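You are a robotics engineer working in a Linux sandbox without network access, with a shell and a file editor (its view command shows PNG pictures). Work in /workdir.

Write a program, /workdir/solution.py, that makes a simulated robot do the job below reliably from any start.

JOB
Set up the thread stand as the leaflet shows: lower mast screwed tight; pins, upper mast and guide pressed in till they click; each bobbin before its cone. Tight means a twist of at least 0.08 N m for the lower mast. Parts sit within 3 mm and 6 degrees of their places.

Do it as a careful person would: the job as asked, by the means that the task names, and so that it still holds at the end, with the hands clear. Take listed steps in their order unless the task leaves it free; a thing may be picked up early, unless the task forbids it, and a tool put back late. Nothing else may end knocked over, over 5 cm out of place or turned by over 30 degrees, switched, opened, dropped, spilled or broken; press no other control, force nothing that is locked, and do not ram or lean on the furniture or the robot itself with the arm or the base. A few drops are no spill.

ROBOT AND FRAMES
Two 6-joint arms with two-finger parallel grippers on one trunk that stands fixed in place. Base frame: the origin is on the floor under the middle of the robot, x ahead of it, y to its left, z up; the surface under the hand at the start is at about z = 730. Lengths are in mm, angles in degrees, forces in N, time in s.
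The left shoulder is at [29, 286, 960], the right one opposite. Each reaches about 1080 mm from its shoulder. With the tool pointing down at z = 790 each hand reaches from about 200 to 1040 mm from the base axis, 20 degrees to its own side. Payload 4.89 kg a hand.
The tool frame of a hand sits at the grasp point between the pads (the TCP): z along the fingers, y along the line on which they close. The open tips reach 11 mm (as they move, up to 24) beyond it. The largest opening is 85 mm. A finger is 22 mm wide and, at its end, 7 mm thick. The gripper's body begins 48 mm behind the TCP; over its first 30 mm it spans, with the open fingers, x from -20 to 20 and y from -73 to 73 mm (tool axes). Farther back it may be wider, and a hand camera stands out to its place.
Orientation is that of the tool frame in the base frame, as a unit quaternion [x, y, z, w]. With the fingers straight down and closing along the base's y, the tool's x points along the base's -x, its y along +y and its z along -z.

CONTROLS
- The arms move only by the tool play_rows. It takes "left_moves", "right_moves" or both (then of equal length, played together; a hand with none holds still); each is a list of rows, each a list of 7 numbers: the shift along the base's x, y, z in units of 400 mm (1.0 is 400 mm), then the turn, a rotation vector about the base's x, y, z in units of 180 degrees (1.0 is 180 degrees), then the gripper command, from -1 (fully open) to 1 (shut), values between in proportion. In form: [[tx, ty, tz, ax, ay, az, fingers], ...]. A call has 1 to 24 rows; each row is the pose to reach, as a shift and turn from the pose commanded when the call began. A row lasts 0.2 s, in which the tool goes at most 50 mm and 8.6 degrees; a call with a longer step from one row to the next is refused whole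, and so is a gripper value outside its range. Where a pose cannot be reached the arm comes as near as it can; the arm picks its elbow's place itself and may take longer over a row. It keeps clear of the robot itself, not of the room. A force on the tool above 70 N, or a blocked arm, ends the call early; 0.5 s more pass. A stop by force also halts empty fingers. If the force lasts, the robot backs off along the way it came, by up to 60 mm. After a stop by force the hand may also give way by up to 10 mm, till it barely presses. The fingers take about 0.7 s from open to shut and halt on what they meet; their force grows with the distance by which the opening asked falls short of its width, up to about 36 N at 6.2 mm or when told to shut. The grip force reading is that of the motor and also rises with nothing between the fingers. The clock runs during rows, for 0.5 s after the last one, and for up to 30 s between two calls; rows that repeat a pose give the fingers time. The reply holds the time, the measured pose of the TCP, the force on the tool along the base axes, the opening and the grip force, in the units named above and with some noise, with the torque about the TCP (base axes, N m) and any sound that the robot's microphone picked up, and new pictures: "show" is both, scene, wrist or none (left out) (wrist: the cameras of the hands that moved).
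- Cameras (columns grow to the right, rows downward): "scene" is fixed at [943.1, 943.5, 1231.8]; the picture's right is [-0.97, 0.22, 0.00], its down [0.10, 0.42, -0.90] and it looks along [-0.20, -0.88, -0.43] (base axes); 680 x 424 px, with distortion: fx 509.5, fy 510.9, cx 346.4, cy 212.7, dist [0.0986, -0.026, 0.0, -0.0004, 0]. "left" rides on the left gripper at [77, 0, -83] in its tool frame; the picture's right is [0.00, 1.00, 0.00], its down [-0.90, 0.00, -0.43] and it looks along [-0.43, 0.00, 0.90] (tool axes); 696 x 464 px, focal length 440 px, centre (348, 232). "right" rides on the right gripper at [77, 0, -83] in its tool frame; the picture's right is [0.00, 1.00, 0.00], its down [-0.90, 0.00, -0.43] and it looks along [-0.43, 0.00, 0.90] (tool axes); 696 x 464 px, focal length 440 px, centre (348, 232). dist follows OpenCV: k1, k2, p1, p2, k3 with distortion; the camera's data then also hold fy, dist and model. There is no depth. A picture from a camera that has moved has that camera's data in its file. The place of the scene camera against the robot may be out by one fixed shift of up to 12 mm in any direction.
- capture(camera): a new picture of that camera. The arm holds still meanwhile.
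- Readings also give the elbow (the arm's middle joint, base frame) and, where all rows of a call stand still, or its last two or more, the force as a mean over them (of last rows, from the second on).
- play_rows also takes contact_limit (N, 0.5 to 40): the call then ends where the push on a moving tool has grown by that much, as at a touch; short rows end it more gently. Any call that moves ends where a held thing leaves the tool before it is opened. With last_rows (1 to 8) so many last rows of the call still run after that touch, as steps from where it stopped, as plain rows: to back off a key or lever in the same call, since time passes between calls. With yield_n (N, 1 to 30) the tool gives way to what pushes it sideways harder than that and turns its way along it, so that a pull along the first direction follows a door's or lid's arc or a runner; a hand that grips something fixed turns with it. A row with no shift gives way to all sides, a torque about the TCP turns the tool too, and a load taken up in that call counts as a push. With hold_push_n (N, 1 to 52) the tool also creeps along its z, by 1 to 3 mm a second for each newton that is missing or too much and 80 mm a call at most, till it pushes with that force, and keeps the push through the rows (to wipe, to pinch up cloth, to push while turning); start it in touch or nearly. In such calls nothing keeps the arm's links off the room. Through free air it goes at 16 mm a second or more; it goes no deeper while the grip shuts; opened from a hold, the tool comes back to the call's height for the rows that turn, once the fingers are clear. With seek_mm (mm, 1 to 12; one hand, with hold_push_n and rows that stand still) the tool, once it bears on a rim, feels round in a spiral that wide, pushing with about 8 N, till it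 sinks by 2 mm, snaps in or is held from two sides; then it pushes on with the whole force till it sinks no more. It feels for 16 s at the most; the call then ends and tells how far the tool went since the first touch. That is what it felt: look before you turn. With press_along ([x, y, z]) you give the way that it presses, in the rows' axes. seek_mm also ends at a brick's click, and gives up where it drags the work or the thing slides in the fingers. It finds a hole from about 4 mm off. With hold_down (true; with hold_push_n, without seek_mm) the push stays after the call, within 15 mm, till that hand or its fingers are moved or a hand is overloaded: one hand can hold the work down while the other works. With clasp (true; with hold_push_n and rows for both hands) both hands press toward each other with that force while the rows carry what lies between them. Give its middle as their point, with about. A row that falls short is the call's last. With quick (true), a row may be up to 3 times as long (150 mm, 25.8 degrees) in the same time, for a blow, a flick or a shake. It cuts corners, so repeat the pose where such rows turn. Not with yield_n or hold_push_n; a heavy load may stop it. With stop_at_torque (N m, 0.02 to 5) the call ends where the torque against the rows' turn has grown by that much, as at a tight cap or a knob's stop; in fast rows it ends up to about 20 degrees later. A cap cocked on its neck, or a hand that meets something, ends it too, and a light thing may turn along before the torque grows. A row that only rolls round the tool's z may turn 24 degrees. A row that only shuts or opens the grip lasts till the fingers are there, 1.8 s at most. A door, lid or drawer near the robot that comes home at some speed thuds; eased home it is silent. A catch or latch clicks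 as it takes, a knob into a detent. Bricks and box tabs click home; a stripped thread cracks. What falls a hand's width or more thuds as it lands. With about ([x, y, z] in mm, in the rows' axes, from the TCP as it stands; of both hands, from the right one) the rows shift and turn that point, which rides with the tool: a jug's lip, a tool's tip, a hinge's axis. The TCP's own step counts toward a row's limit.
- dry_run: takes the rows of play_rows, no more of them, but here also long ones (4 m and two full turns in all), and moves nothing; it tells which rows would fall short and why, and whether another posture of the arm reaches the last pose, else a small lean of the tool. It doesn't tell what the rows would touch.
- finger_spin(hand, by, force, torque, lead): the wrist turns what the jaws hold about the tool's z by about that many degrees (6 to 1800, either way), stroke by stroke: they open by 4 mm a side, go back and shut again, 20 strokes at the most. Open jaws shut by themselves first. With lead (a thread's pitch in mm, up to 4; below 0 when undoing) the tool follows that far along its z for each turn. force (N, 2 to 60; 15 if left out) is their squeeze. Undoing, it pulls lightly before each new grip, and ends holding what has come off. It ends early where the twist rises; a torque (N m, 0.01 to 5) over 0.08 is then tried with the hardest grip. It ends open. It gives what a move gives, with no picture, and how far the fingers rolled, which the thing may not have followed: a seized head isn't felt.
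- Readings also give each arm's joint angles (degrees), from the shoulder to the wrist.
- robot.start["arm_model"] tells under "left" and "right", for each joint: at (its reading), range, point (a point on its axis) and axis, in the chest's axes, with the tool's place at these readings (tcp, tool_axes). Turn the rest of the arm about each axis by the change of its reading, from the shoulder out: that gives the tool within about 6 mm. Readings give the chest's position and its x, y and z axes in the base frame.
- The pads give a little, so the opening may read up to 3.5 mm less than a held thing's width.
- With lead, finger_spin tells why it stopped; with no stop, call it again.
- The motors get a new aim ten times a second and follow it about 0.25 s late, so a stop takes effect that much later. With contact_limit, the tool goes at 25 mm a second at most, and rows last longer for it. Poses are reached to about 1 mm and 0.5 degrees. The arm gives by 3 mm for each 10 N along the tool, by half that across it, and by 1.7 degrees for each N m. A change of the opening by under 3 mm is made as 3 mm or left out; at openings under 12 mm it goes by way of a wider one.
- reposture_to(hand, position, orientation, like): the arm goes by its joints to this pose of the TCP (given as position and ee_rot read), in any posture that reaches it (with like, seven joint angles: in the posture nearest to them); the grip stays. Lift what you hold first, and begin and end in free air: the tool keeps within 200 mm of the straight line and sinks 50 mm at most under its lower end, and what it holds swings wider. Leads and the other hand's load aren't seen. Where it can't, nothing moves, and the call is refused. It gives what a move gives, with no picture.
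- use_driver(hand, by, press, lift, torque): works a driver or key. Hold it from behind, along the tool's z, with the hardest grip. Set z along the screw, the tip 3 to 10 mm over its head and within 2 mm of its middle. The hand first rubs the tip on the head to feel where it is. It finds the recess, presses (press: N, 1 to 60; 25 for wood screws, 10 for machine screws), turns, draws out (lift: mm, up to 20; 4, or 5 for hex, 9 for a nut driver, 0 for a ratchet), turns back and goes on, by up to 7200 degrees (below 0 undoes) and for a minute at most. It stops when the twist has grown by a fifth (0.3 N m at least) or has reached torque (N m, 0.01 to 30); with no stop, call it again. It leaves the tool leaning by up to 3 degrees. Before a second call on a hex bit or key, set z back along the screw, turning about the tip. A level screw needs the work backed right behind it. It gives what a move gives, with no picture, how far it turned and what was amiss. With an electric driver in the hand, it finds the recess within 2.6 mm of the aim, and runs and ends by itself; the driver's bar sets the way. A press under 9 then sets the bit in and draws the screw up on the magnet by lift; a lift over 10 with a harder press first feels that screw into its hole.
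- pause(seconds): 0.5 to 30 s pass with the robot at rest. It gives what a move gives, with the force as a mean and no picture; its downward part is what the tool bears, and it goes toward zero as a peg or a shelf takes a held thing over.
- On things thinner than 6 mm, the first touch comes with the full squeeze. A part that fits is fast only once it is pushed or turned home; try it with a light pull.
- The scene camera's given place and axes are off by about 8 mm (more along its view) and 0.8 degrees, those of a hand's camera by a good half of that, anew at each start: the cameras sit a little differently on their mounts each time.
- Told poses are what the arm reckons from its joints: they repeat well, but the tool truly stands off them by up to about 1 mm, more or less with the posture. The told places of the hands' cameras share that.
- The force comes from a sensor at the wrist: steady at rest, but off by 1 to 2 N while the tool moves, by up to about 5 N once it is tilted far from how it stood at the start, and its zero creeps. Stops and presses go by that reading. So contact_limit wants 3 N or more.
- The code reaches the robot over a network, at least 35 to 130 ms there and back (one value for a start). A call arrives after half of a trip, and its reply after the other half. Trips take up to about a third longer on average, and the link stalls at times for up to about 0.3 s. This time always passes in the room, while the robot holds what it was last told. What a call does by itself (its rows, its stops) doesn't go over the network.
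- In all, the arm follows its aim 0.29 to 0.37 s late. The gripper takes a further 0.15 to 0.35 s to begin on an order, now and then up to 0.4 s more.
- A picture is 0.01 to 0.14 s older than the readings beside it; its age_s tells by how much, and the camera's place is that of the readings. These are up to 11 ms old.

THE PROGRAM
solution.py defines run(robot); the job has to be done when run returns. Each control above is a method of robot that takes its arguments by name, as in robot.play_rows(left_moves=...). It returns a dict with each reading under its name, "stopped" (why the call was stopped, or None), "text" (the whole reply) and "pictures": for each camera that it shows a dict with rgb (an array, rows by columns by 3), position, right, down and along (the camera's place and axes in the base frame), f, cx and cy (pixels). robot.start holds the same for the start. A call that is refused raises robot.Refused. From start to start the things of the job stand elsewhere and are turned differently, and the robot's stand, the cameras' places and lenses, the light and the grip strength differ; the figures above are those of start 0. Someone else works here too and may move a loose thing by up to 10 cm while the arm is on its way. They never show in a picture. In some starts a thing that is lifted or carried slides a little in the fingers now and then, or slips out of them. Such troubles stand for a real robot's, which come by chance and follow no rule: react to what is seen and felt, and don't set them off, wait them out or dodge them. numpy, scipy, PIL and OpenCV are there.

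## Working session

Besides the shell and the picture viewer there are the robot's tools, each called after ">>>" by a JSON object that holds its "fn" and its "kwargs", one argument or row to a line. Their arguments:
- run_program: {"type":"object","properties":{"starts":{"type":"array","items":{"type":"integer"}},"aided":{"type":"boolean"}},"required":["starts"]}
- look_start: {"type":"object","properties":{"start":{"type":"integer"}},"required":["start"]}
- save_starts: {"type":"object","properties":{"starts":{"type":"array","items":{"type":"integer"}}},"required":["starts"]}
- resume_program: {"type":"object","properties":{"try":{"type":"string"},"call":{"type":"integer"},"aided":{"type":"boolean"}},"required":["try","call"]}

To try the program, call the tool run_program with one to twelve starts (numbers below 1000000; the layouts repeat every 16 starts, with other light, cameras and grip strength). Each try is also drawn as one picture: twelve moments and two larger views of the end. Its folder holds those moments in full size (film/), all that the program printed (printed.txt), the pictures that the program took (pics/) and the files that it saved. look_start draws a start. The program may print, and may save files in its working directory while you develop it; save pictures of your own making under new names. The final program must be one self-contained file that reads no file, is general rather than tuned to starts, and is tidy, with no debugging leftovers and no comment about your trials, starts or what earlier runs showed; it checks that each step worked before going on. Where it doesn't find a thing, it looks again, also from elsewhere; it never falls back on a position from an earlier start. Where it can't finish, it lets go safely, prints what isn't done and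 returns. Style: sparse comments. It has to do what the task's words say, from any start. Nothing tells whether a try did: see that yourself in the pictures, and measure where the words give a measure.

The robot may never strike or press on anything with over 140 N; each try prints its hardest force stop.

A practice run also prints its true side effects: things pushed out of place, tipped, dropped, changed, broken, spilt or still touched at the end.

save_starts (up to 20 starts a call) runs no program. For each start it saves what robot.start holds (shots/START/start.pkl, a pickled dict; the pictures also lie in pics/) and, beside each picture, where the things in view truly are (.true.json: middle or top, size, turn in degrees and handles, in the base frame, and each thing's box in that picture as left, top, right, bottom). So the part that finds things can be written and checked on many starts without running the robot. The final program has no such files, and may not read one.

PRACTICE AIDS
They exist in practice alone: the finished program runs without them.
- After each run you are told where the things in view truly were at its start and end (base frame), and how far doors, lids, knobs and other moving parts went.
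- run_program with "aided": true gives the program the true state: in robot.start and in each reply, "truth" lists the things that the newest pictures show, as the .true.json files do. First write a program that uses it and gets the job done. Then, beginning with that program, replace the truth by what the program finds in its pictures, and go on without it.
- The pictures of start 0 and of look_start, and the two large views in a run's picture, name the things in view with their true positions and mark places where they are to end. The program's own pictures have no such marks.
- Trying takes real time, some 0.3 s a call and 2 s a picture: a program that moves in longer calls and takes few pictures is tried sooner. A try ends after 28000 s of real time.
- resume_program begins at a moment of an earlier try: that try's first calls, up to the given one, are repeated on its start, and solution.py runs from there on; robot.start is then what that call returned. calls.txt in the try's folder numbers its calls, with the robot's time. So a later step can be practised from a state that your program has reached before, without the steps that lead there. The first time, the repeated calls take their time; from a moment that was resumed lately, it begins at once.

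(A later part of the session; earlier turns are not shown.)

```bash
cd /workdir && for d in runs/026*; do echo $d $(ls $d | tr '\n' ' ') $(wc -l < $d/calls.txt 2>/dev/null); done; dmesg 2>/dev/null | tail -5; python3 dev/sum.py runs/026_start{66,64,69,72,74} | cut -c1-260
```

```text
runs/026_start64 calls.txt film film.png pics printed.txt rec.pkl solution.py 343
runs/026_start65 pics printed.txt solution.py
runs/026_start66 calls.txt film film.png pics printed.txt rec.pkl solution.py 359
runs/026_start67 pics printed.txt solution.py
runs/026_start68 pics printed.txt solution.py
runs/026_start69 calls.txt film film.png pics printed.txt rec.pkl solution.py 441
runs/026_start70 pics printed.txt solution.py
runs/026_start72 calls.txt film film.png pics printed.txt rec.pkl solution.py 404
runs/026_start73 pics printed.txt solution.py
runs/026_start74 calls.txt film film.png pics printed.txt rec.pkl solution.py 361
runs/026_start76 pics printed.txt solution.py
runs/026_start77 pics printed.txt solution.py
== runs/026_start66
  close .78 .78 .79 .79 .. .85;  hand .55 .64 .69 .71 .. .82;  stand .91 .91 .93 .94 .. .98;  lean .76 .76 .8 .81 .. .86;  seat .7 .73 .73 .73 .. .83;
  leans 2.2 2.6 2.1 2.6 1.4 .6 1.3 1.4 .3 .6  seats 1.5 2.2 3.9 2.6 .9 .8 .8 .5 .7 1.6 .6 .2 .9 .7 .6 .6 .7 1
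  sunk 7.6 | 5.9 | 0.9 5.7 | 5.8 | 8.0 | 8.6 | 7.8 | 8.4 | 8.2 | 8.1 | 8.1 | 7.7 | 8.0 | 8.0 | 7.7 | 8.5 | 7.9 | 7.5
  left 4.3 6.1 -2.4 6.3 -2.7 6.2 -3.8 .1 .2 .8 -.5 -.2 .3 -.1 1 .4 -.3 .9 .4 11.1 -5.1 4.5 -2.9
  tilt l0 l0 l0 l0 l30 l20 l30 l10 l0 l0 l0 l0 l-50 l0 l0 l0 l0 l0  grip ['28', '29'] t ['973']
    calib left 14 0.96 [424.7 550.  754.8] -90.11
      spot pin 0.67 [-252.  118.   70.] 1
     [v14 c33] [v15 c35] [v16 c37] [v17 c39] [v18 c41] [v19 c43] [v20 c45] [v21 c47]  spot pin 0.79 [-195.  117.   70.] 0
    real 1990 s, cpu 184 s
== runs/026_start64
  close .75 .78 .8 .81 .. .85;  hand .66 .69 .72 .74 .. .81;  stand .68 .77 .83 .83 .. .87;  lean .8 .8 .84 .84 .. .86;  seat .67 .68 .7 .75 .. .81;
  leans .4 .8 .6 1.6 1.8 .9 1.7 1.8 .8 1.2  seats .7 2 1.3 .6 .6 .5 .4 1.1 .7 .7 .2 1.4 1.3 .1 .9 .4 .8 .7
  sunk 8.0 | 5.3 | 6.1 | 5.0 | 8.1 | 7.8 | 7.9 | 7.3 | 8.3 | 8.3 | 8.1 | 7.7 | 8.4 | 8.1 | 1.1 1.6 0.7 -0.0 7.6 | 1.5 7.3 | 7.5 | 8.5
  left 4.7 6.7 .3 5.9 -.3 7 -.5 .4 .1 -.6 .3 -.2 -.6 -.1 .4 .5 .7 .4 -.1 11.5 -2.4 3.5 -1.6
  tilt l0 l20 l30 l40 l30 l30 l30 l0 l0 l10 l0 l0 l0 l20 l20 l20 l0 l0  grip ['34', '35'] t ['880']
    calib left 14 0.82 [725.3 121.7 754.5] -135.02
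    real 1941 s, cpu 139 s
== runs/026_start69
  close .76 .77 .78 .79 .. .87;  hand .63 .68 .7 .7 .. .81;  stand .8 .83 .88 .92 .. .97;  lean .78 .85 .87 .88 .. .89;  seat .55 .59 .72 .74 .. .81;
  leans .6 .4 1.5 .5 1.7 1.3 .6 .9 1.2 .9  seats 1.2 1.5 .9 1.5 1.3 .5 .7 .5 1.1 1.1 .7 1.7 .4 .8 .3 .6 .5 1.6 .9
  sunk 9.1 | 0.1 -0.0 0.0 -0.1 -0.1 -0.0 0.0 -0.1 -0.0 5.7 | 6.2 | 0.1 0.1 0.1 -0.1 0.1 -0.3 -0.2 0.0 -0.0 0.1 0.1 -0.1 0.1 0.0 -0.1 0.0 | 0.3 0.2 0.1 0.1 0.3 0.2 0.1 0.1 0.2 1.2 -0.1 0.1 1.6 -0.2 0.3 0.2 | 0.2 0.4 0.1 0.2 6.4 | 8.4 | 7.8 | 8.7 | 8.8 | 7.9 | 8
  left 4.4 6.3 -.4 5.8 -.4 5.6 -.5 .1 .3 .2 -.6 .4 .3 .2 .1 -.1 .2 .6 -.1 11.2 -.6 4 -5.6
  tilt l10 l30 l40 l50 l30 l30 l30 l0 l30 l20 l0 l0 l0 l20 l20 l10 l10 l10  grip ['39', '40'] t ['1030']
    calib left 14 0.95 [760.3  87.7 754.7] -135.08
    [ 0.3 -1.9]  sunk -0.2 [1.4 1. ]  sunk 0.0 [-1.8  0.2]  sunk -0.0 [ 1.6 -0.9]  sunk 0.1 [-1.3  1.6]  sunk 0.1 [ 0.5 -1.3]  sunk -0.1 [2.6 0.2]  sunk 0.1 [-1.7  0.7]  sunk 0.0 [ 1.8 -2.9]  sunk -0.1 [1.1 2.8]  sunk 0.0 [-2.1 -1.7]pin: it doesn't go in
    [ 1.1 -2.1]  sunk 0.1 [0.7 1.9]  sunk 0.1 [-1.2 -0.3]  sunk 0.2 [ 1.7 -1.7]  sunk 1.2 [-1.7  2.8]  sunk -0.1 [ 0.2 -2.2]  sunk 0.1 [ 1.3 -0.3]  sunk 1.6 [-1.8  1.1]  sunk -0.2 [ 1.5 -2.8]  sunk 0.3 [0.7 2.7]  sunk 0.2 [-1.8 -0.8]pin: it doesn't go in
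     0.78 [-0.4  0.8 -0. ]  sunk 8.0 [-0.1  0.2]  left 4.0 [-0.4, -0.8, 1.2]  push left -5.6 False [-0.7, -0.8, 19.9]  PRESS 28 True [-2.8, 1.4, 27.5] -12.3 [v88 c436] seat 0.55 [ 0.5 -1.5 -0.2] [v89 c438] [v90 c440] seat 0.59 [ 0.4 -0.8 -0.3]  OK t 1030
    real 2354 s, cpu 135 s
== runs/026_start72
  close .72 .75 .77 .77 .. .81;  hand .55 .66 .66 .68 .. .74;  stand .95 .96 .97 .97 .. .99;  lean .71 .78 .78 .81 .. .84;  seat .64 .66 .66 .68 .. .75;
  leans .6 1.4 1.2 .4 .2 2.5 .4 .8 1 1 .1 1.9 .9  seats 3.4 .6 1.4 1.3 .2 .6 .2 .8 .1 .5 2.4 .6 .5 .3 .6 .4 1 1.1
  sunk 8.2 | 1.9 1.6 0.4 1.3 1.1 0.1 1.1 0.3 0.2 0.2 0.6 0.2 0.3 -0.2 0.1 0.2 | 4.8 | 6.0 | 0.7 0.4 6.3 | 7.7 | 8.5 | 7.6 | 7.8 | 8.4 | 7.7 | 7.4 | 8.2 | 8.0 | 7.4 | 8.0 | 8.2 | 0.1 8.1 | 7.4 | 7.6 | 8.0 | 8.6
  left 4.4 7.2 -.6 6 -.6 5.7 -.7 .3 .2 .7 0 .4 .1 5.5 5.8 5.8 1.3 .2 -.1 -.2 .7 .7 .2 11 -2.3 3.4 -.9
  tilt l10 l30 l30 l40 l30 l30 l30 l10 l30 l10 l0 l0 l0 l0 l20 l0 l10 l10 l10  grip ['36', '37'] t ['966']
    calib left 14 0.94 [724.8  52.8 753.9] -135.05
    .1 [ 2.3 -0.7]  sunk 1.1 [0.  1.6]  sunk 0.3 [-1.3 -1.5]  sunk 0.2 [2.6 0.2]  sunk 0.2 [-2.2  1.3]  sunk 0.6 [ 0.7 -1.7]  sunk 0.2 [1.5 1.9]  sunk 0.3 [-2.4 -0.4]  sunk -0.2 [ 3.4 -0.7]  sunk 0.1 [-1.1  2.2]  sunk 0.2 [-1.7 -1.9]pin: it doesn't go in
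    [v58 c251] hand 0.55 0.71 [-2.   0.7  1.7] 10.9 SLID
     [v57 c249] [v58 c251] hand 0.55 0.71 [-2.   0.7  1.7] 10.9 SLID [v59 c253] hand 0.73 0.73 [ 0. -0.  0.] -0.1   stand 0.99 [-0.3 -0.4  0. ]  lean 0.93 [-0.3  0.2 -0. ]  sunk 7.4 [-0.1 -0.2]  left 5.5 [0.6, -0.6, 0.8]cap: it sticks 6 mm above its seat
     [v60 c259] hand 0.74 0.74 [-0.  0. -0.] -0.1   stand 0.97 [ 0.1 -0.   0.1]  lean 0.89 [-0.7  0.3 -0. ]  sunk 8.2 [0. 0.]  left 5.8 [-0.1, -0.2, 0.5]cap: it sticks 6 mm above its seat
     [v61 c265] hand 0.74 0.74 [ 0. -0. -0.] -0.1   stand 0.99 [ 0.   0.3 -0. ]  lean 0.89 [-1.   0.3  0. ]  sunk 8.0 [ 0.4 -0.4]  left 5.8 [0.8, -1.1, -0.3]cap: it sticks 6 mm above its seat
    real 2211 s, cpu 159 s
== runs/026_start74
  close .69 .74 .78 .8 .. .86;  hand .37 .59 .66 .74 .. .8;  stand .7 .79 .81 .85 .. .93;  lean .78 .82 .83 .85 .. .87;  seat .59 .63 .74 .75 .. .8;
  leans .4 1.1 .8 1.7 1.6 1.7 .1 1 1.7 .6  seats .7 1.9 .6 1.4 .6 1.1 1.2 1 1.1 .6 .7 1.8 2.4 .8 .3 .3 .8 .9
  sunk 9.3 | 5.8 | 1.6 0.8 6.0 | 6.2 | 8.6 | 8.3 | 8.2 | 8.0 | 7.8 | 7.8 | 7.9 | 7.6 | 8.2 | 0.9 9.1 | 7.9 | 7.8 | 1.8 2.4 6.9 | 7.5
  left 4.2 6.2 .1 6 -.2 5.8 -.5 .4 .5 .6 .1 .2 1.4 0 .1 -.3 .4 0 .2 12.1 -1 4.5 -.7
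  tilt l0 l20 l30 l40 l30 l30 l30 l20 l20 l10 l0 l0 l10 l0 l0 l20 l10 l0 l0  grip ['32', '33'] t ['922']
    calib left 14 0.87 [725.5 123.3 754.9] -135.01
    [v45 c167] hand 0.37 0.76 [ 1.9 -0.2  4.8] -0.3 SLID
     [v56 c216]  !! 217 heard: thud
      !! 217 stopped in row 7 (left hand): the held thing left the tool; the commanded pose is now the measured one
    cap: it slipped out of the fingers
     [v57 c220] [v58 c222] [v59 c224]  spot cap 0.93 [370. -47.  11.] 0
    real 1891 s, cpu 136 sbash: runs/026_start65/calls.txt: No such file or directory
bash: runs/026_start67/calls.txt: No such file or directory
bash: runs/026_start68/calls.txt: No such file or directory
bash: runs/026_start70/calls.txt: No such file or directory
bash: runs/026_start73/calls.txt: No such file or directory
bash: runs/026_start76/calls.txt: No such file or directory
bash: runs/026_start77/calls.txt: No such file or directory
```

```bash
cd /workdir && for s in 65 67 68 70 73 76 77; do d=runs/026_start$s; echo "== $s pics $(ls $d/pics | wc -l) $(stat -c %y $d/printed.txt | cut -c12-19) $(ls -t $d/pics | head -1) $(stat -c %y $d/pics | cut -c12-19)"; tail -c 300 $d/printed.txt; echo; done; for s in 64 66 69 72 74; do stat -c '%n %y' runs/026_start$s/{solution.py,rec.pkl} | cut -c1-55; done; grep -n "pin" runs/026_start69/printed.txt | head; sed -n '9,16p' runs/026_start69/printed.txt | cut -c1-900
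```

```text
== 65 pics 34 03:05:23 000_left.json 03:05:22
calib left 14 0.94 [423.7 555.1 754.2] -89.93
mat [  0.1  26.1 -16. ]

== 67 pics 34 03:05:20 000_left.json 03:05:18
calib left 14 0.94 [746.7  92.2 754.4] -133.99
mat [  0.   24.4 -16. ]

== 68 pics 34 03:04:45 000_left.json 03:04:43
calib left 14 0.92 [375.3 600.6 754.2] -89.95
mat [ -0.8  26.5 -16.1]

== 70 pics 34 03:04:48 000_left.json 03:04:45
calib left 14 0.96 [425.4 550.1 754.4] -89.99
mat [ -0.1  26.2 -16.1]

== 73 pics 34 03:04:39 000_left.json 03:04:37
calib left 14 0.92 [743.9  85.3 754.6] -133.74
mat [ -1.3  23.3 -16. ]

== 76 pics 34 03:05:30 000_left.json 03:05:28
calib left 14 0.93 [461.2 518.4 754.6] -89.77
mat [ -1.2  27.1 -15.9]

== 77 pics 34 03:04:42 000_left.json 03:04:40
calib left 14 0.94 [724.6  52.7 754.5] -134.99
mat [  2.1  24.  -16. ]

runs/026_start64/solution.py 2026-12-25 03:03:21.275111
runs/026_start64/rec.pkl 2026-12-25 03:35:43.275566961 
runs/026_start66/solution.py 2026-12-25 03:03:21.387272
runs/026_start66/rec.pkl 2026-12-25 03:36:31.731564785 
runs/026_start69/solution.py 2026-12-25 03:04:27.324412
runs/026_start69/rec.pkl 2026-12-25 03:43:42.971545418 
runs/026_start72/solution.py 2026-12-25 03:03:20.256421
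runs/026_start72/rec.pkl 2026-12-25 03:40:11.815554901 
runs/026_start74/solution.py 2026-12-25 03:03:20.666820
runs/026_start74/rec.pkl 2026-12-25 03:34:52.587569237 
5:  spin 930.0 None [799.2  49.1 850.3]
6:  spin 59.0 the twist at the wrist rose to the torque asked for [799.9  49.2 850.9]
8:plan pin left cost 1.9 tilt 30 tip 103.3 [v19 c56] close 0.81 [ 3.1 -0.   0.2] 1.7 grip 8.2/8.0 40N
10:plan pin left cost 2.2 tilt 40 tip 104.3 [v23 c90] close 0.93 [0.7 0.5 0. ] 0.3 grip 8.2/8.0 39N
12:plan pin left cost 2.8 tilt 50 tip 105.6 [v27 c106] close 0.79 [2.3 3.2 0. ] 1.8 grip 8.2/8.0 39N
13: [v28 c111] [v29 c114] hand 0.83 0.83 [-0.3  0.  -0.3] -0.0   stand 0.96 [0.  0.1 0.1]  sunk 0.1 [ 0.2 -0. ]  sunk 0.1 [0.1 0.3]  sunk 0.1 [-0.1 -0.8]  sunk -0.1 [ 0.7 -0.2]  sunk 0.1 [-0.9  0.4]  sunk -0.3 [ 0.3 -1.9]  sunk -0.2 [1.4 1. ]  sunk 0.0 [-1.8  0.2]  sunk -0.0 [ 1.6 -0.9]  sunk 0.1 [-1.3  1.6]  sunk 0.1 [ 0.5 -1.3]  sunk -0.1 [2.6 0.2]  sunk 0.1 [-1.7  0.7]  sunk 0.0 [ 1.8 -2.9]  sunk -0.1 [1.1 2.8]  sunk 0.0 [-2.1 -1.7]pin: it doesn't go in
14: [v30 c149] hand 0.81 0.81 [ 0.  -0.1 -0. ] -0.0   stand 0.96 [-0.2  0.  -0.1]  sunk 0.3 [0.2 0.4]  sunk 0.2 [-0.1  0.4]  sunk 0.1 [ 0.1 -0.4]  sunk 0.1 [ 1.2 -0.3]  sunk 0.3 [-0.6  0.5]  sunk 0.2 [ 1.1 -2.1]  sunk 0.1 [0.7 1.9]  sunk 0.1 [-1.2 -0.3]  sunk 0.2 [ 1.7 -1.7]  sunk 1.2 [-1.7  2.8]  sunk -0.1 [ 0.2 -2.2]  sunk 0.1 [ 1.3 -0.3]  sunk 1.6 [-1.8  1.1]  sunk -0.2 [ 1.5 -2.8]  sunk 0.3 [0.7 2.7]  sunk 0.2 [-1.8 -0.8]pin: it doesn't go in
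 [v20 c61] [v21 c63] hand 0.68 0.68 [ 0. -0. -0.] 0.0   stand 0.97 [-0.1 -0.6 -0.1]  sunk 0.1 [0.3 0.1]  sunk -0.0 [-0.4  1.2]  sunk 0.0 [ 0.1 -1.1]  sunk -0.1 [1.1 1. ]  sunk -0.1 [-1.6 -0.1]  sunk -0.0 [ 1.1 -1.5]  sunk 0.0 [0.5 1.2]  sunk -0.1 [-0.6 -1.3]  sunk -0.0 [2.5 0.5]  sunk 5.7 [-2.8  0.8]  left 6.3 [-1.4, -2.1, 7.0]  push left -0.4 True [-2.1, -1.5, 23.6] [v22 c88] seat 0.72 [ 1.  -1.1 -0. ]  OK t 255
plan pin left cost 2.2 tilt 40 tip 104.3 [v23 c90] close 0.93 [0.7 0.5 0. ] 0.3 grip 8.2/8.0 39N
 [v24 c95] [v25 c97] hand 0.87 0.87 [-0.3 -0.  -0.3] -0.1   stand 1.00 [0.2 0.2 0. ]  sunk 6.2 [ 0.2 -0.1]  left 5.8 [-1.3, -1.6, 8.3]  push left -0.4 True [-2.7, -1.6, 26.5] [v26 c104] seat 0.78 [ 0.7 -0.5 -0.1]  OK t 289
plan pin left cost 2.8 tilt 50 tip 105.6 [v27 c106] close 0.79 [2.3 3.2 0. ] 1.8 grip 8.2/8.0 39N
 [v28 c111] [v29 c114] hand 0.83 0.83 [-0.3  0.  -0.3] -0.0   stand 0.96 [0.  0.1 0.1]  sunk 0.1 [ 0.2 -0. ]  sunk 0.1 [0.1 0.3]  sunk 0.1 [-0.1 -0.8]  sunk -0.1 [ 0.7 -0.2]  sunk 0.1 [-0.9  0.4]  sunk -0.3 [ 0.3 -1.9]  sunk -0.2 [1.4 1. ]  sunk 0.0 [-1.8  0.2]  sunk -0.0 [ 1.6 -0.9]  sunk 0.1 [-1.3  1.6]  sunk 0.1 [ 0.5 -1.3]  sunk -0.1 [2.6 0.2]  sunk 0.1 [-1.7  0.7]  sunk 0.0 [ 1.8 -2.9]  sunk -0.1 [1.1 2.8]  sunk 0.0 [-2.1 -1.7]pin: it doesn't go in
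 [v30 c149] hand 0.81 0.81 [ 0.  -0.1 -0. ] -0.0   stand 0.96 [-0.2  0.  -0.1]  sunk 0.3 [0.2 0.4]  sunk 0.2 [-0.1  0.4]  sunk 0.1 [ 0.1 -0.4]  sunk 0.1 [ 1.2 -0.3]  sunk 0.3 [-0.6  0.5]  sunk 0.2 [ 1.1 -2.1]  sunk 0.1 [0.7 1.9]  sunk 0.1 [-1.2 -0.3]  sunk 0.2 [ 1.7 -1.7]  sunk 1.2 [-1.7  2.8]  sunk -0.1 [ 0.2 -2.2]  sunk 0.1 [ 1.3 -0.3]  sunk 1.6 [-1.8  1.1]  sunk -0.2 [ 1.5 -2.8]  sunk 0.3 [0.7 2.7]  sunk 0.2 [-1.8 -0.8]pin: it doesn't go in
 [v31 c184] hand 0.82 0.82 [ 0.  0. -0.] -0.0   stand 0.97 [ 0.1  0.  -0. ]  sunk 0.2 [ 0.6 -0.2]  sunk 0.4 [1.2 0.5]  sunk 0.1 [-0.2 -1.3]  sunk 0.2 [ 1.  -0.4]  sunk 6.4 [-1.3  1.6]  left 5.6 [-0.9, -2.2, 9.5]  push left -0.5 True [-2.8, -1.8, 29.4] [v32 c199] seat 0.77 [ 0.4 -1.4 -0.1]  OK t 467
plan cone holder left cost 1.7 tilt 30 tip 23.1 [v33 c202] close 0.90 [-0.2  0.1 -0.2] 0.0 grip 25.4/26.4 40N
```

```bash
cd /workdir && wc -l src/*.py && cat src/70_job.py
```

```text
   74 src/10_geometry.py
  198 src/20_shapes.py
  194 src/30_arm.py
  105 src/40_room.py
  244 src/50_vision.py
  282 src/60_job.py
  406 src/70_job.py
 1503 total
# ---------------------------------------------------------------- handling a part

# Where to try for a hole, in a widening spiral; the camera is less sure along the tool's x than across it.
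PROBES = [0.55 * np.sqrt(k) * turn(Z, 137.5 * k)[:3, 0] * [1.5, 1, 0] for k in range(16)]


class Handler(Bench):
    """Takes parts up and puts them down."""

    def stance(self, hand, part, place, grasps, rise):
        """The cost of each grasp on the part at place; it is higher where the camera's view is blocked."""
        solids = self.obstacles(hand, part)
        if beyond(self.stand, (123, 73), [place[:3, 3]]) > 0:
            solids += self.ground()[2:]
        cost = stance(hand, part.kind, place, grasps, rise, self.ground(), solids)
        body = part.kind.shape.balls_at(place)[::3, :3]
        screens = [(shape, T) for shape, T in self.things(part) if 5 < norm(T[:2, 3] - place[:2, 3]) < 200]
        for i in np.flatnonzero(np.isfinite(cost)):
            tool = place @ grasps[i]
            cost[i] += 2.5 * np.mean(~in_sight(body, (tool @ shift(z=-STAND_OFF) @ CAMERA)[:3, 3], screens))
            cost[i] += 4 * sum(norm(twist_between(tool, bump) * np.repeat([1, 35], 3)) < 16 for bump in self.bumps)
        return cost

    def plan(self, parts, place, travel):
        """The part, hand and grasp with which one of the parts is best taken to place, or None."""
        best, choice = np.inf, None
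        for hand in sorted(self.hands, key=lambda hand: hand is not self.hand):
            for cost, grasps in grips(parts[0].kind):
                cost += 0 if hand is self.hand else 3
                if cost >= best:
                    break
                put = None
                for part in parts:
                    take = self.stance(hand, part, part.pose, grasps, 25)
                    if cost + take.min() < best:
                        put = self.stance(hand, part, place, grasps, travel) if put is None else put
                        total = cost + take + (put if part.kind is GUIDE else put.min())
                        if total.min() < best:
                            best, choice = total.min(), (part, hand, grasps[total.argmin()])
        if choice: print("plan", choice[0].kind.name, choice[1].side, "cost %.1f tilt %.0f" % (best, np.degrees(np.arcsin(-choice[2][2, 0]))), "tip %.1f" % (choice[2] @ [0, 0, fingertip(choice[0].kind.width), 1])[2], end="")  #D
        return choice

    def grip(self, part, grasp):
        """Takes a last look at the part from close by, then closes the fingers on it."""
        hand, kind = self.hand, part.kind
        hand.fingers = min(hand.fingers, kind.width + SPARE)
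        self.travel(part.pose @ grasp @ shift(z=-STAND_OFF))
        hand.set_fingers(kind.width + SPARE)
        T, support = self.refit(part, part.pose, [self.glance(part)], (10, 8, 6, 4, 3, 2))
        print(" close %.2f" % support, (T[:3, 3] - part.pose[:3, 3]).round(1), round(angle(T[:3, 2], part.pose[:3, 2]), 1), end="")  #D
        if support < 0.55:
            self.miss(part)
            raise Lost("it is not where it was")
        part.pose = T if kind is GUIDE else pose(T[:3, 3], aligned(part.pose, T[:3, 2])[:3, :3])
        goal = part.pose @ grasp
        hand.move(goal @ shift(z=-STAND_OFF + 15))
        hand.feel(goal[:3, 3] - hand.pose[:3, 3], 6, 5)
        if norm(goal[:3, 3] - hand.pose[:3, 3]) > 2.5:
            self.bumps.append(goal)
            hand.back_off()
            raise Lost("the fingers met something on their way to it")
        if kind.rack and part.pose[2, 2] < 0.5:
            # A lying rod is held well only if the fingertips reach right down to the ground.
            hand.feel(9 * goal[:3, 2], 4, 1.5)
            hand.relax()
        hand.set_fingers(0)
        print(" grip %.1f/%.1f %.0fN" % (hand.opening, kind.width, hand.reply[hand.side + "_gripper_force"]))  #D
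        if not -4.5 < hand.opening - kind.width < 4:
            self.miss(part)
            hand.back_off()
            raise Lost("the fingers didn't close on it")

    def take(self, part, hand, grasp):
        self.use(hand)
        self.grip(part, grasp)
        hand.load = load = Load(part, inv(hand.pose) @ part.pose, hand.opening)
        # Closing, the pads have drawn the part's axis into the plane midway between them.
        middle = load.inside @ shift(z=load.hold)
        load.inside = moved(aligned(middle, middle[:3, 2] * [1, 0, 1]), -middle[1, 3] * Y) @ shift(z=-load.hold)
        up = part.pose[:3, 2] if part.kind.rack and part.pose[2, 2] > 0.9 else Z
        part.pose = None
        if hand.feel(30 * up, 9, 5):
            self.let_go()
            raise Lost("it is stuck")
        self.glance()

    def check_load(self, view):
        """Measures how the part lies in the fingers; between the pads it can only slide and swivel."""
        load = self.hand.load
        kind, screens = load.part.kind, self.things()

        def fitted(inside, leeway, reaches):
            leeway = (leeway, 0.5, leeway, 0.4, leeway, 0.4)
            T, support = fit(kind.shape, view.tool @ inside, [view], leeway, reaches, screens, load.hold, held=True)
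            return support, inv(view.tool) @ T

        support, inside = fitted(load.inside, 0.6, (4, 3, 2, 2))
        null = support  #D
        if support < 0.72:
            middle = apply(load.inside, load.hold * Z)
            slides = [shift(*middle + [x, 0, z]) @ turn(Y, swivel) @ shift(*-middle) @ load.inside
                      for x, z, swivel in grid((-6, 0, 6), (-5, 0, 5, 10), (-10, -4, 0, 4, 10))]
            slid = max((fitted(slide, 3, (10, 7, 4, 2)) for slide in slides), key=lambda found: found[0])
            slid = fitted(slid[1], 2, (4, 3, 2, 2))
            if slid[0] > support + 0.15:
                support, inside = slid
        d = twist_between(load.inside @ shift(z=kind.hold), inside @ shift(z=kind.hold)); print(" hand %.2f %.2f" % (null, support), d[:3].round(1), np.degrees(d[4]).round(1), "SLID" * int(null != support), end="")  #D
        if support > 0.4:
            load.inside = inside

    def tool_at(self, place, travel):
        """The best pose of the tool for putting its load at place, or None."""
        hand, load = self.hand, self.hand.load
        grasps = (SPINS[:1] if load.part.kind is GUIDE else SPINS) @ inv(load.inside)
        cost = self.stance(hand, load.part, place, grasps, travel)
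        cost += abs(posture(hand.side, place @ grasps)[1] - posture(hand.side, hand.pose[None])[1]) / 200
        return place @ grasps[cost.argmin()] if np.isfinite(cost.min()) else None

    def sighting(self, tool, entry):
        """A free pose near tool from which the load doesn't hide the point entry."""
        hand, load = self.hand, self.hand.load
        shifts = grid(*[(-150, -100, -60, -40, -20, 0, 20, 40, 60, 100, 150)] * 2, (0, 25, 50))
        poses = np.array([moved(tool, s) for s in shifts[np.argsort(norm(shifts, axis=1))]])
        gaps = clearance(hand.balls(poses, load=load.balls()), self.ground() + self.obstacles(hand))
        ring = entry + 7 * SPINS[::3, :3, 0]
        for T in poses[(gaps > min(gaps[0] - 0.5, 10)) & (posture(hand.side, poses)[0] < 0.95)]:
            x, y, z = apply(inv(T @ CAMERA), ring).T
            things = [(load.part.kind.shape, T @ load.inside)] + [t for t in self.things() if norm(t[1][:2, 3] - entry[:2]) > 5]
            if np.all((abs(x / z) < 0.6) & (y / z > -0.45) & (y / z < 0.1) & in_sight(ring, (T @ CAMERA)[:3, 3], things)):
                return T
        return tool

    def carry(self, place, travel):
        """Brings the load close above place and measures it there. Returns the view."""
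        hand = self.hand
        for _ in range(3):
            tool = self.tool_at(place, travel)
            if tool is None:
                raise Lost("it can't be put there with this grip")
            self.travel(self.sighting(moved(tool, (travel + 10) * Z), place[:3, 3] + travel * Z))
            view = self.glance()
            self.check_load(view)
            if angle(hand.load_pose()[:3, 2], place[:3, 2]) < 3:
                break
        return view

    def thread(self, entry, axes):
        """Sets the load, turned to these axes, on the point entry; if it bears on a rim, lifts it and tries close by."""
        hand = self.hand
        for k, probe in enumerate(PROBES):
            spot = entry + apply(turn(Z, heading(hand.pose[:3, 1]) - 90), probe)
            (hand.move if k else self.travel)(pose(spot + 6 * Z, axes) @ inv(hand.load.inside))
            hand.feel(-14 * Z, 6, 2, first=(spot - hand.load_pose()[:3, 3]) * [1, 1, 0])
            print("  sunk %.1f" % (entry[2] - hand.load_pose()[2, 3]), (hand.load_pose()[:2, 3] - entry[:2]).round(1), end="")  #D
            if entry[2] - hand.load_pose()[2, 3] > 3.6:
                return
        raise Lost("it doesn't go in")

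    def lower(self, place, travel, lean=np.zeros(3), short=0):
        """Slides the load down to place, drawing a leaning post upright. Returns how far above place it stopped."""
        hand = self.hand

        def left():
            return hand.load_pose()[2, 3] - place[2, 3]

        axes = (place if hand.load.part.kind is GUIDE else aligned(hand.load_pose(), place[:3, 2]))[:3, :3]
        if travel:
            self.thread(place[:3, 3] + travel * Z + lean, axes)
        else:
            self.travel(pose(place[:3, 3] + 6 * Z, axes) @ inv(hand.load.inside))
        if norm(lean) > 1.2:
            hand.feel(-lean, 6)
        if left() > 20:
            hand.feel((8 - left()) * Z, 10, 5)
        if short or not hand.load.part.kind.click:
            hand.push_down(max(left() - short, 0) + 1, 4)
        print("  left %.1f" % left(), hand.reply[hand.side + "_ft_force"], end="")  #D
        return left()

    def let_go(self):
        self.hand.load.part.pose = self.hand.load_pose()
        self.hand.back_off()

    def rests(self, kind, near):
        """Free places to put a part down for a while, with the travel into each: upright ones first."""
        solids = furniture(self.mat) + solids_of(self.things()) + self.ground()[2:]
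        spots = apply(self.mat, grid(range(-360, 361, 60), range(-110, 111, 55), [0]))
        spots = spots[np.argsort(norm(spots - near, axis=1))]
        spots = spots[clearance(np.c_[spots, 0 * spots[:, 0] + 30][:, None], solids) > 25]
        stands = [moved(aligned(self.mat, Z), spot - self.mat[:3, 3]) for spot in spots[::2][:6]]
        if kind.rack:
            taken = [part.pose[:3, 3] for part in self.parts if part.pose is not None]
            stands = [T for shape, T in self.racks if shape is kind.rack and norm(np.reshape(taken, (-1, 3)) - T[:3, 3], axis=1).min(initial=99) > 10]
        for T in stands:
            for yaw in (0, 90, 180, 270) if kind is GUIDE else (0,):
                yield T @ turn(Z, yaw), kind.rack.top if kind.rack else 0
        for spot in spots[::3][:3]:
            for T in resting(kind.shape, kind.lying, 90, 0):
                T = moved(T, spot)
                if clearance(kind.shape.balls_at(T)[None], solids)[0] > 15:
                    yield T, 0

    def put_down(self, place, travel):
        self.carry(place, travel)
        self.lower(place, travel, short=0.1)
        self.let_go()

    def get_rid(self):
        """Puts the load down at the first free place that this grip allows."""
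        for place, travel in self.rests(self.hand.load.part.kind, self.hand.pose[:3, 3]):
            if self.tool_at(place, travel) is not None:
                return self.put_down(place, travel)
        raise Lost("there is nowhere to put it down")

    def fetch(self, parts, place):
        """Takes up one of the parts so that it can go to place, if need be by way of a rest and a new grip."""
        kind = parts[0].kind
        if choice := self.plan(parts, place, kind.travel):
            return self.take(*choice)
        for rest, travel in self.rests(kind, (parts[0].pose[:3, 3] + place[:3, 3]) / 2):
            if self.plan([Part(kind, rest)], place, kind.travel) and (choice := self.plan(parts, rest, travel)):
                self.take(*choice)
                self.put_down(rest, travel)
                break
        if not (choice := self.plan(parts, place, kind.travel)):
            raise Lost("there is no way to take it")
        self.take(*choice)


# ---------------------------------------------------------------- the job

TIGHT = 0.16    # N m
TRIES = 9


class Job(Handler):
    @property
    def done(self):
        return sum(part.seated for part in self.parts)

    def loose(self, kind):
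        return [part for part in self.parts if part.kind is kind and part.pose is not None and not part.seated]

    def locate(self, part, place, views):
        """Where the views show a part near place, given the play of pins and masts, and how well they bear it out."""
        pivot = part.kind.shape.top - 120
        screens = self.screens(part)
        starts = [place @ shift(z=pivot) @ turn(X, a) @ turn(Y, b) @ shift(z=-pivot) for a, b in grid(*[np.arange(-2, 3) * 1.2] * 2)]
        return max((fit(part.kind.shape, T, views, (0.3, 0.3, 0.3, 1, 1, 1), (6, 4, 3, 2), screens, pivot) for T in starts),
                   key=lambda found: found[1])

    def shows(self, part, place, views):
        """Do the views show the part at place?"""
        T, support = self.locate(part, place, views)
        print(" seat %.2f" % support, (apply(inv(place) @ T, part.kind.shape.top * Z) - part.kind.shape.top * Z).round(1), end="")  #D
        return support > 0.58 and norm(apply(T, part.kind.shape.middle) - apply(place, part.kind.shape.middle)) < 3

    def lean(self, place, view):
        """How far the top of the pin or mast that stands at place is off its axis."""
        posts = [part for part in self.parts if part.seated and part.kind.click and norm(part.pose[:2, 3] - place[:2, 3]) < 5]
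        for post in sorted(posts, key=lambda part: -part.pose[2, 3])[:1]:
            T, support = self.locate(post, post.pose, [view])
            top = post.kind.shape.top * Z
            print("  lean %.2f" % support, (apply(T, top) - apply(post.pose, top)).round(1), end="")  #D
            if support > 0.6:
                return (apply(T, top) - apply(post.pose, top)) * [1, 1, 0]
        return np.zeros(3)

    def insert(self, seat):
        """Puts the load in its seat and lets go. True if it is home."""
        hand, kind = self.hand, self.hand.load.part.kind
        view = self.carry(self.stand @ seat, kind.travel)
        if not self.check_stand(view):
            self.find_stand()
            view = self.carry(self.stand @ seat, kind.travel)
        place = self.stand @ seat
        hand.clicked = False
        left = self.lower(place, kind.travel, self.lean(place, view), kind.thread)
        if kind.click and not hand.clicked:
            hand.push_down(left, kind.click)
            left = hand.load_pose()[2, 3] - place[2, 3]
            print("  push left %.1f" % left, hand.clicked, hand.reply[hand.side + "_ft_force"], end="")  #D
        if left > kind.thread + 4 and not hand.clicked:
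            raise Lost(f"it sticks {left:.0f} mm above its seat")
        self.let_go()
        return hand.clicked or not (kind.click or kind.thread)

    def from_above(self, part, height, opening):
        """The best pose of the tool in the part's frame with the fingers straight down and their tips at this height."""
        tools = SPINS @ shift(z=height) @ FINGERS_DOWN @ shift(z=-fingertip(opening))
        strain, roll, *_ = posture(self.hand.side, part.pose @ tools)
        gap = clearance(self.hand.balls(part.pose @ tools, opening + SPARE), self.obstacles(self.hand, part))
        return tools[np.argmin(abs(roll) / 100 + strain + np.maximum(15 - gap, 0))]

    def tighten(self, part):
        """Grips the lower mast from straight above and screws it down. True once the twist is there."""
        hand = self.hand
        self.grip(part, self.from_above(part, part.kind.hold - part.kind.depth, part.kind.width))
        hand.play(paced(line(hand.aim, hand.aim @ turn(Z, 120)), 10), hold_push_n=5)
        for _ in range(3):
            reply = hand.note(self.robot.finger_spin(hand=hand.side, by=1800, force=20, torque=TIGHT, lead=1.25))
            print("  spin", reply["fingers rolled"], reply["stopped"], hand.pose[:3, 3].round(1))  #D
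            if reply["stopped"]:
                break
        hand.set_fingers(part.kind.width + SPARE)
        hand.back_off()
        return "torque" in (reply["stopped"] or "")

    def press(self, part):
        """Presses on the part's top with a shut finger's tip. True once it clicks."""
        hand = self.hand
        tool = part.pose @ self.from_above(part, part.kind.shape.top + 12, 0) @ shift(y=3)
        hand.set_fingers(0)
        self.travel(tool)
        hand.clicked = False
        for force in (28, 38):
            if not hand.clicked:
                hand.push_down(hand.pose[2, 3] - tool[2, 3] + 12, force)
                print("  PRESS", force, hand.clicked, hand.reply[hand.side + "_ft_force"], (hand.pose[2, 3] - tool[2, 3]).round(1), end="")  #D
        hand.back_off()
        return hand.clicked

    def do_step(self, kind, seat):
        """One try at a step, going on from wherever the last one ended."""
        part = next((part for part in self.loose(kind) if norm(part.pose[:3, 3] - (self.stand @ seat)[:3, 3]) < 5), None)
        home = not (kind.click or kind.thread)
        if part is None:
            if not (self.hand.load or self.loose(kind)):
                raise Lost("it is nowhere in sight")
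            if not self.hand.load:
                in_the_way = [part for part in self.loose(kind) if beyond(self.stand, (123, 73), [part.pose[:3, 3]]) < 0]
                self.fetch(in_the_way or self.loose(kind), self.stand @ seat)
            part = self.hand.load.part
            home = self.insert(seat)
        part.pose = place = self.stand @ seat
        if not home:
            part.pose = moved(place, kind.thread * Z)
            home = self.tighten(part) if kind.thread else self.press(part)
            part.pose = place
        if not (self.shows(part, place, [self.glance(part)]) or self.shows(part, place, self.look_at(kind, place))):
            part.pose = None
            raise Lost("it is not seen in its seat")
        if not home:
            raise Lost("it isn't tight" if kind.thread else "it hasn't clicked")
        part.seated = True
        print("  OK t %.0f" % self.hand.reply["time_s"])  #D

    def look_at(self, kind, place):
        front = heading(self.stand[:3, 1])
        return [view for yaw in (-50, 50) for view in self.look(apply(place, kind.shape.middle), 260, yaw=front + yaw, tilt=10)]

    def recover(self, kind, seat, regrip):
        """Lifts the load clear after a mishap or, with an empty hand, looks for whatever is not where it was."""
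        hand, place = self.hand, self.stand @ seat
        point = hand.pose[:3, 3] * [1, 1, 0] + self.mat[2, 3] * Z
        at_seat = norm(point[:2] - place[:2, 3]) < 40
        hand.relax()
        if hand.load:
            hand.feel(max(place[2, 3] + kind.travel + 10 - hand.load_pose()[2, 3] if at_seat else 0, 10) * Z, 12, 5)
            if regrip:
                self.get_rid()
            return
        hand.set_fingers(max(hand.opening, kind.width + SPARE))
        for part in self.missing():
            if part.kind is kind and at_seat and self.shows(part, place, self.look_at(kind, place)):
                part.pose = place
                return
        self.search(point)

    def assemble(self):
        """Takes the steps in their order, each only once the one before it has worked."""
        for kind, seat in STEPS[self.done:]:
            for attempt in range(TRIES):
                try:
                    if attempt:
                        self.recover(kind, shift(*seat), regrip=attempt % 3 == 0)
                    elif self.missing():
                        self.search(self.misses[-1] if self.misses else None)
                    self.do_step(kind, shift(*seat))
                    break
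                except Lost as trouble:
                    print(f"{kind.name}: {trouble}")
            else:
                raise Lost(f"the {kind.name} could not be fitted")

    def withdraw(self):
        """Puts down whatever is held and takes the hand away."""
        if self.hand.load:
            self.hand.relax()
            self.hand.feel(20 * Z, 12, 5)
            self.get_rid()
        self.park(self.hand)


def run(robot):
    job = Job(robot)
    try:
        job.get_bearings()
        job.assemble()
    except Lost as trouble:
        print(f"Stopped: {trouble}. Not done:", ", ".join(kind.name for kind, _ in STEPS[job.done:]))
    for _ in range(3):
        try:
            return job.withdraw()
        except Lost as trouble:
            print(f"While withdrawing: {trouble}")
```

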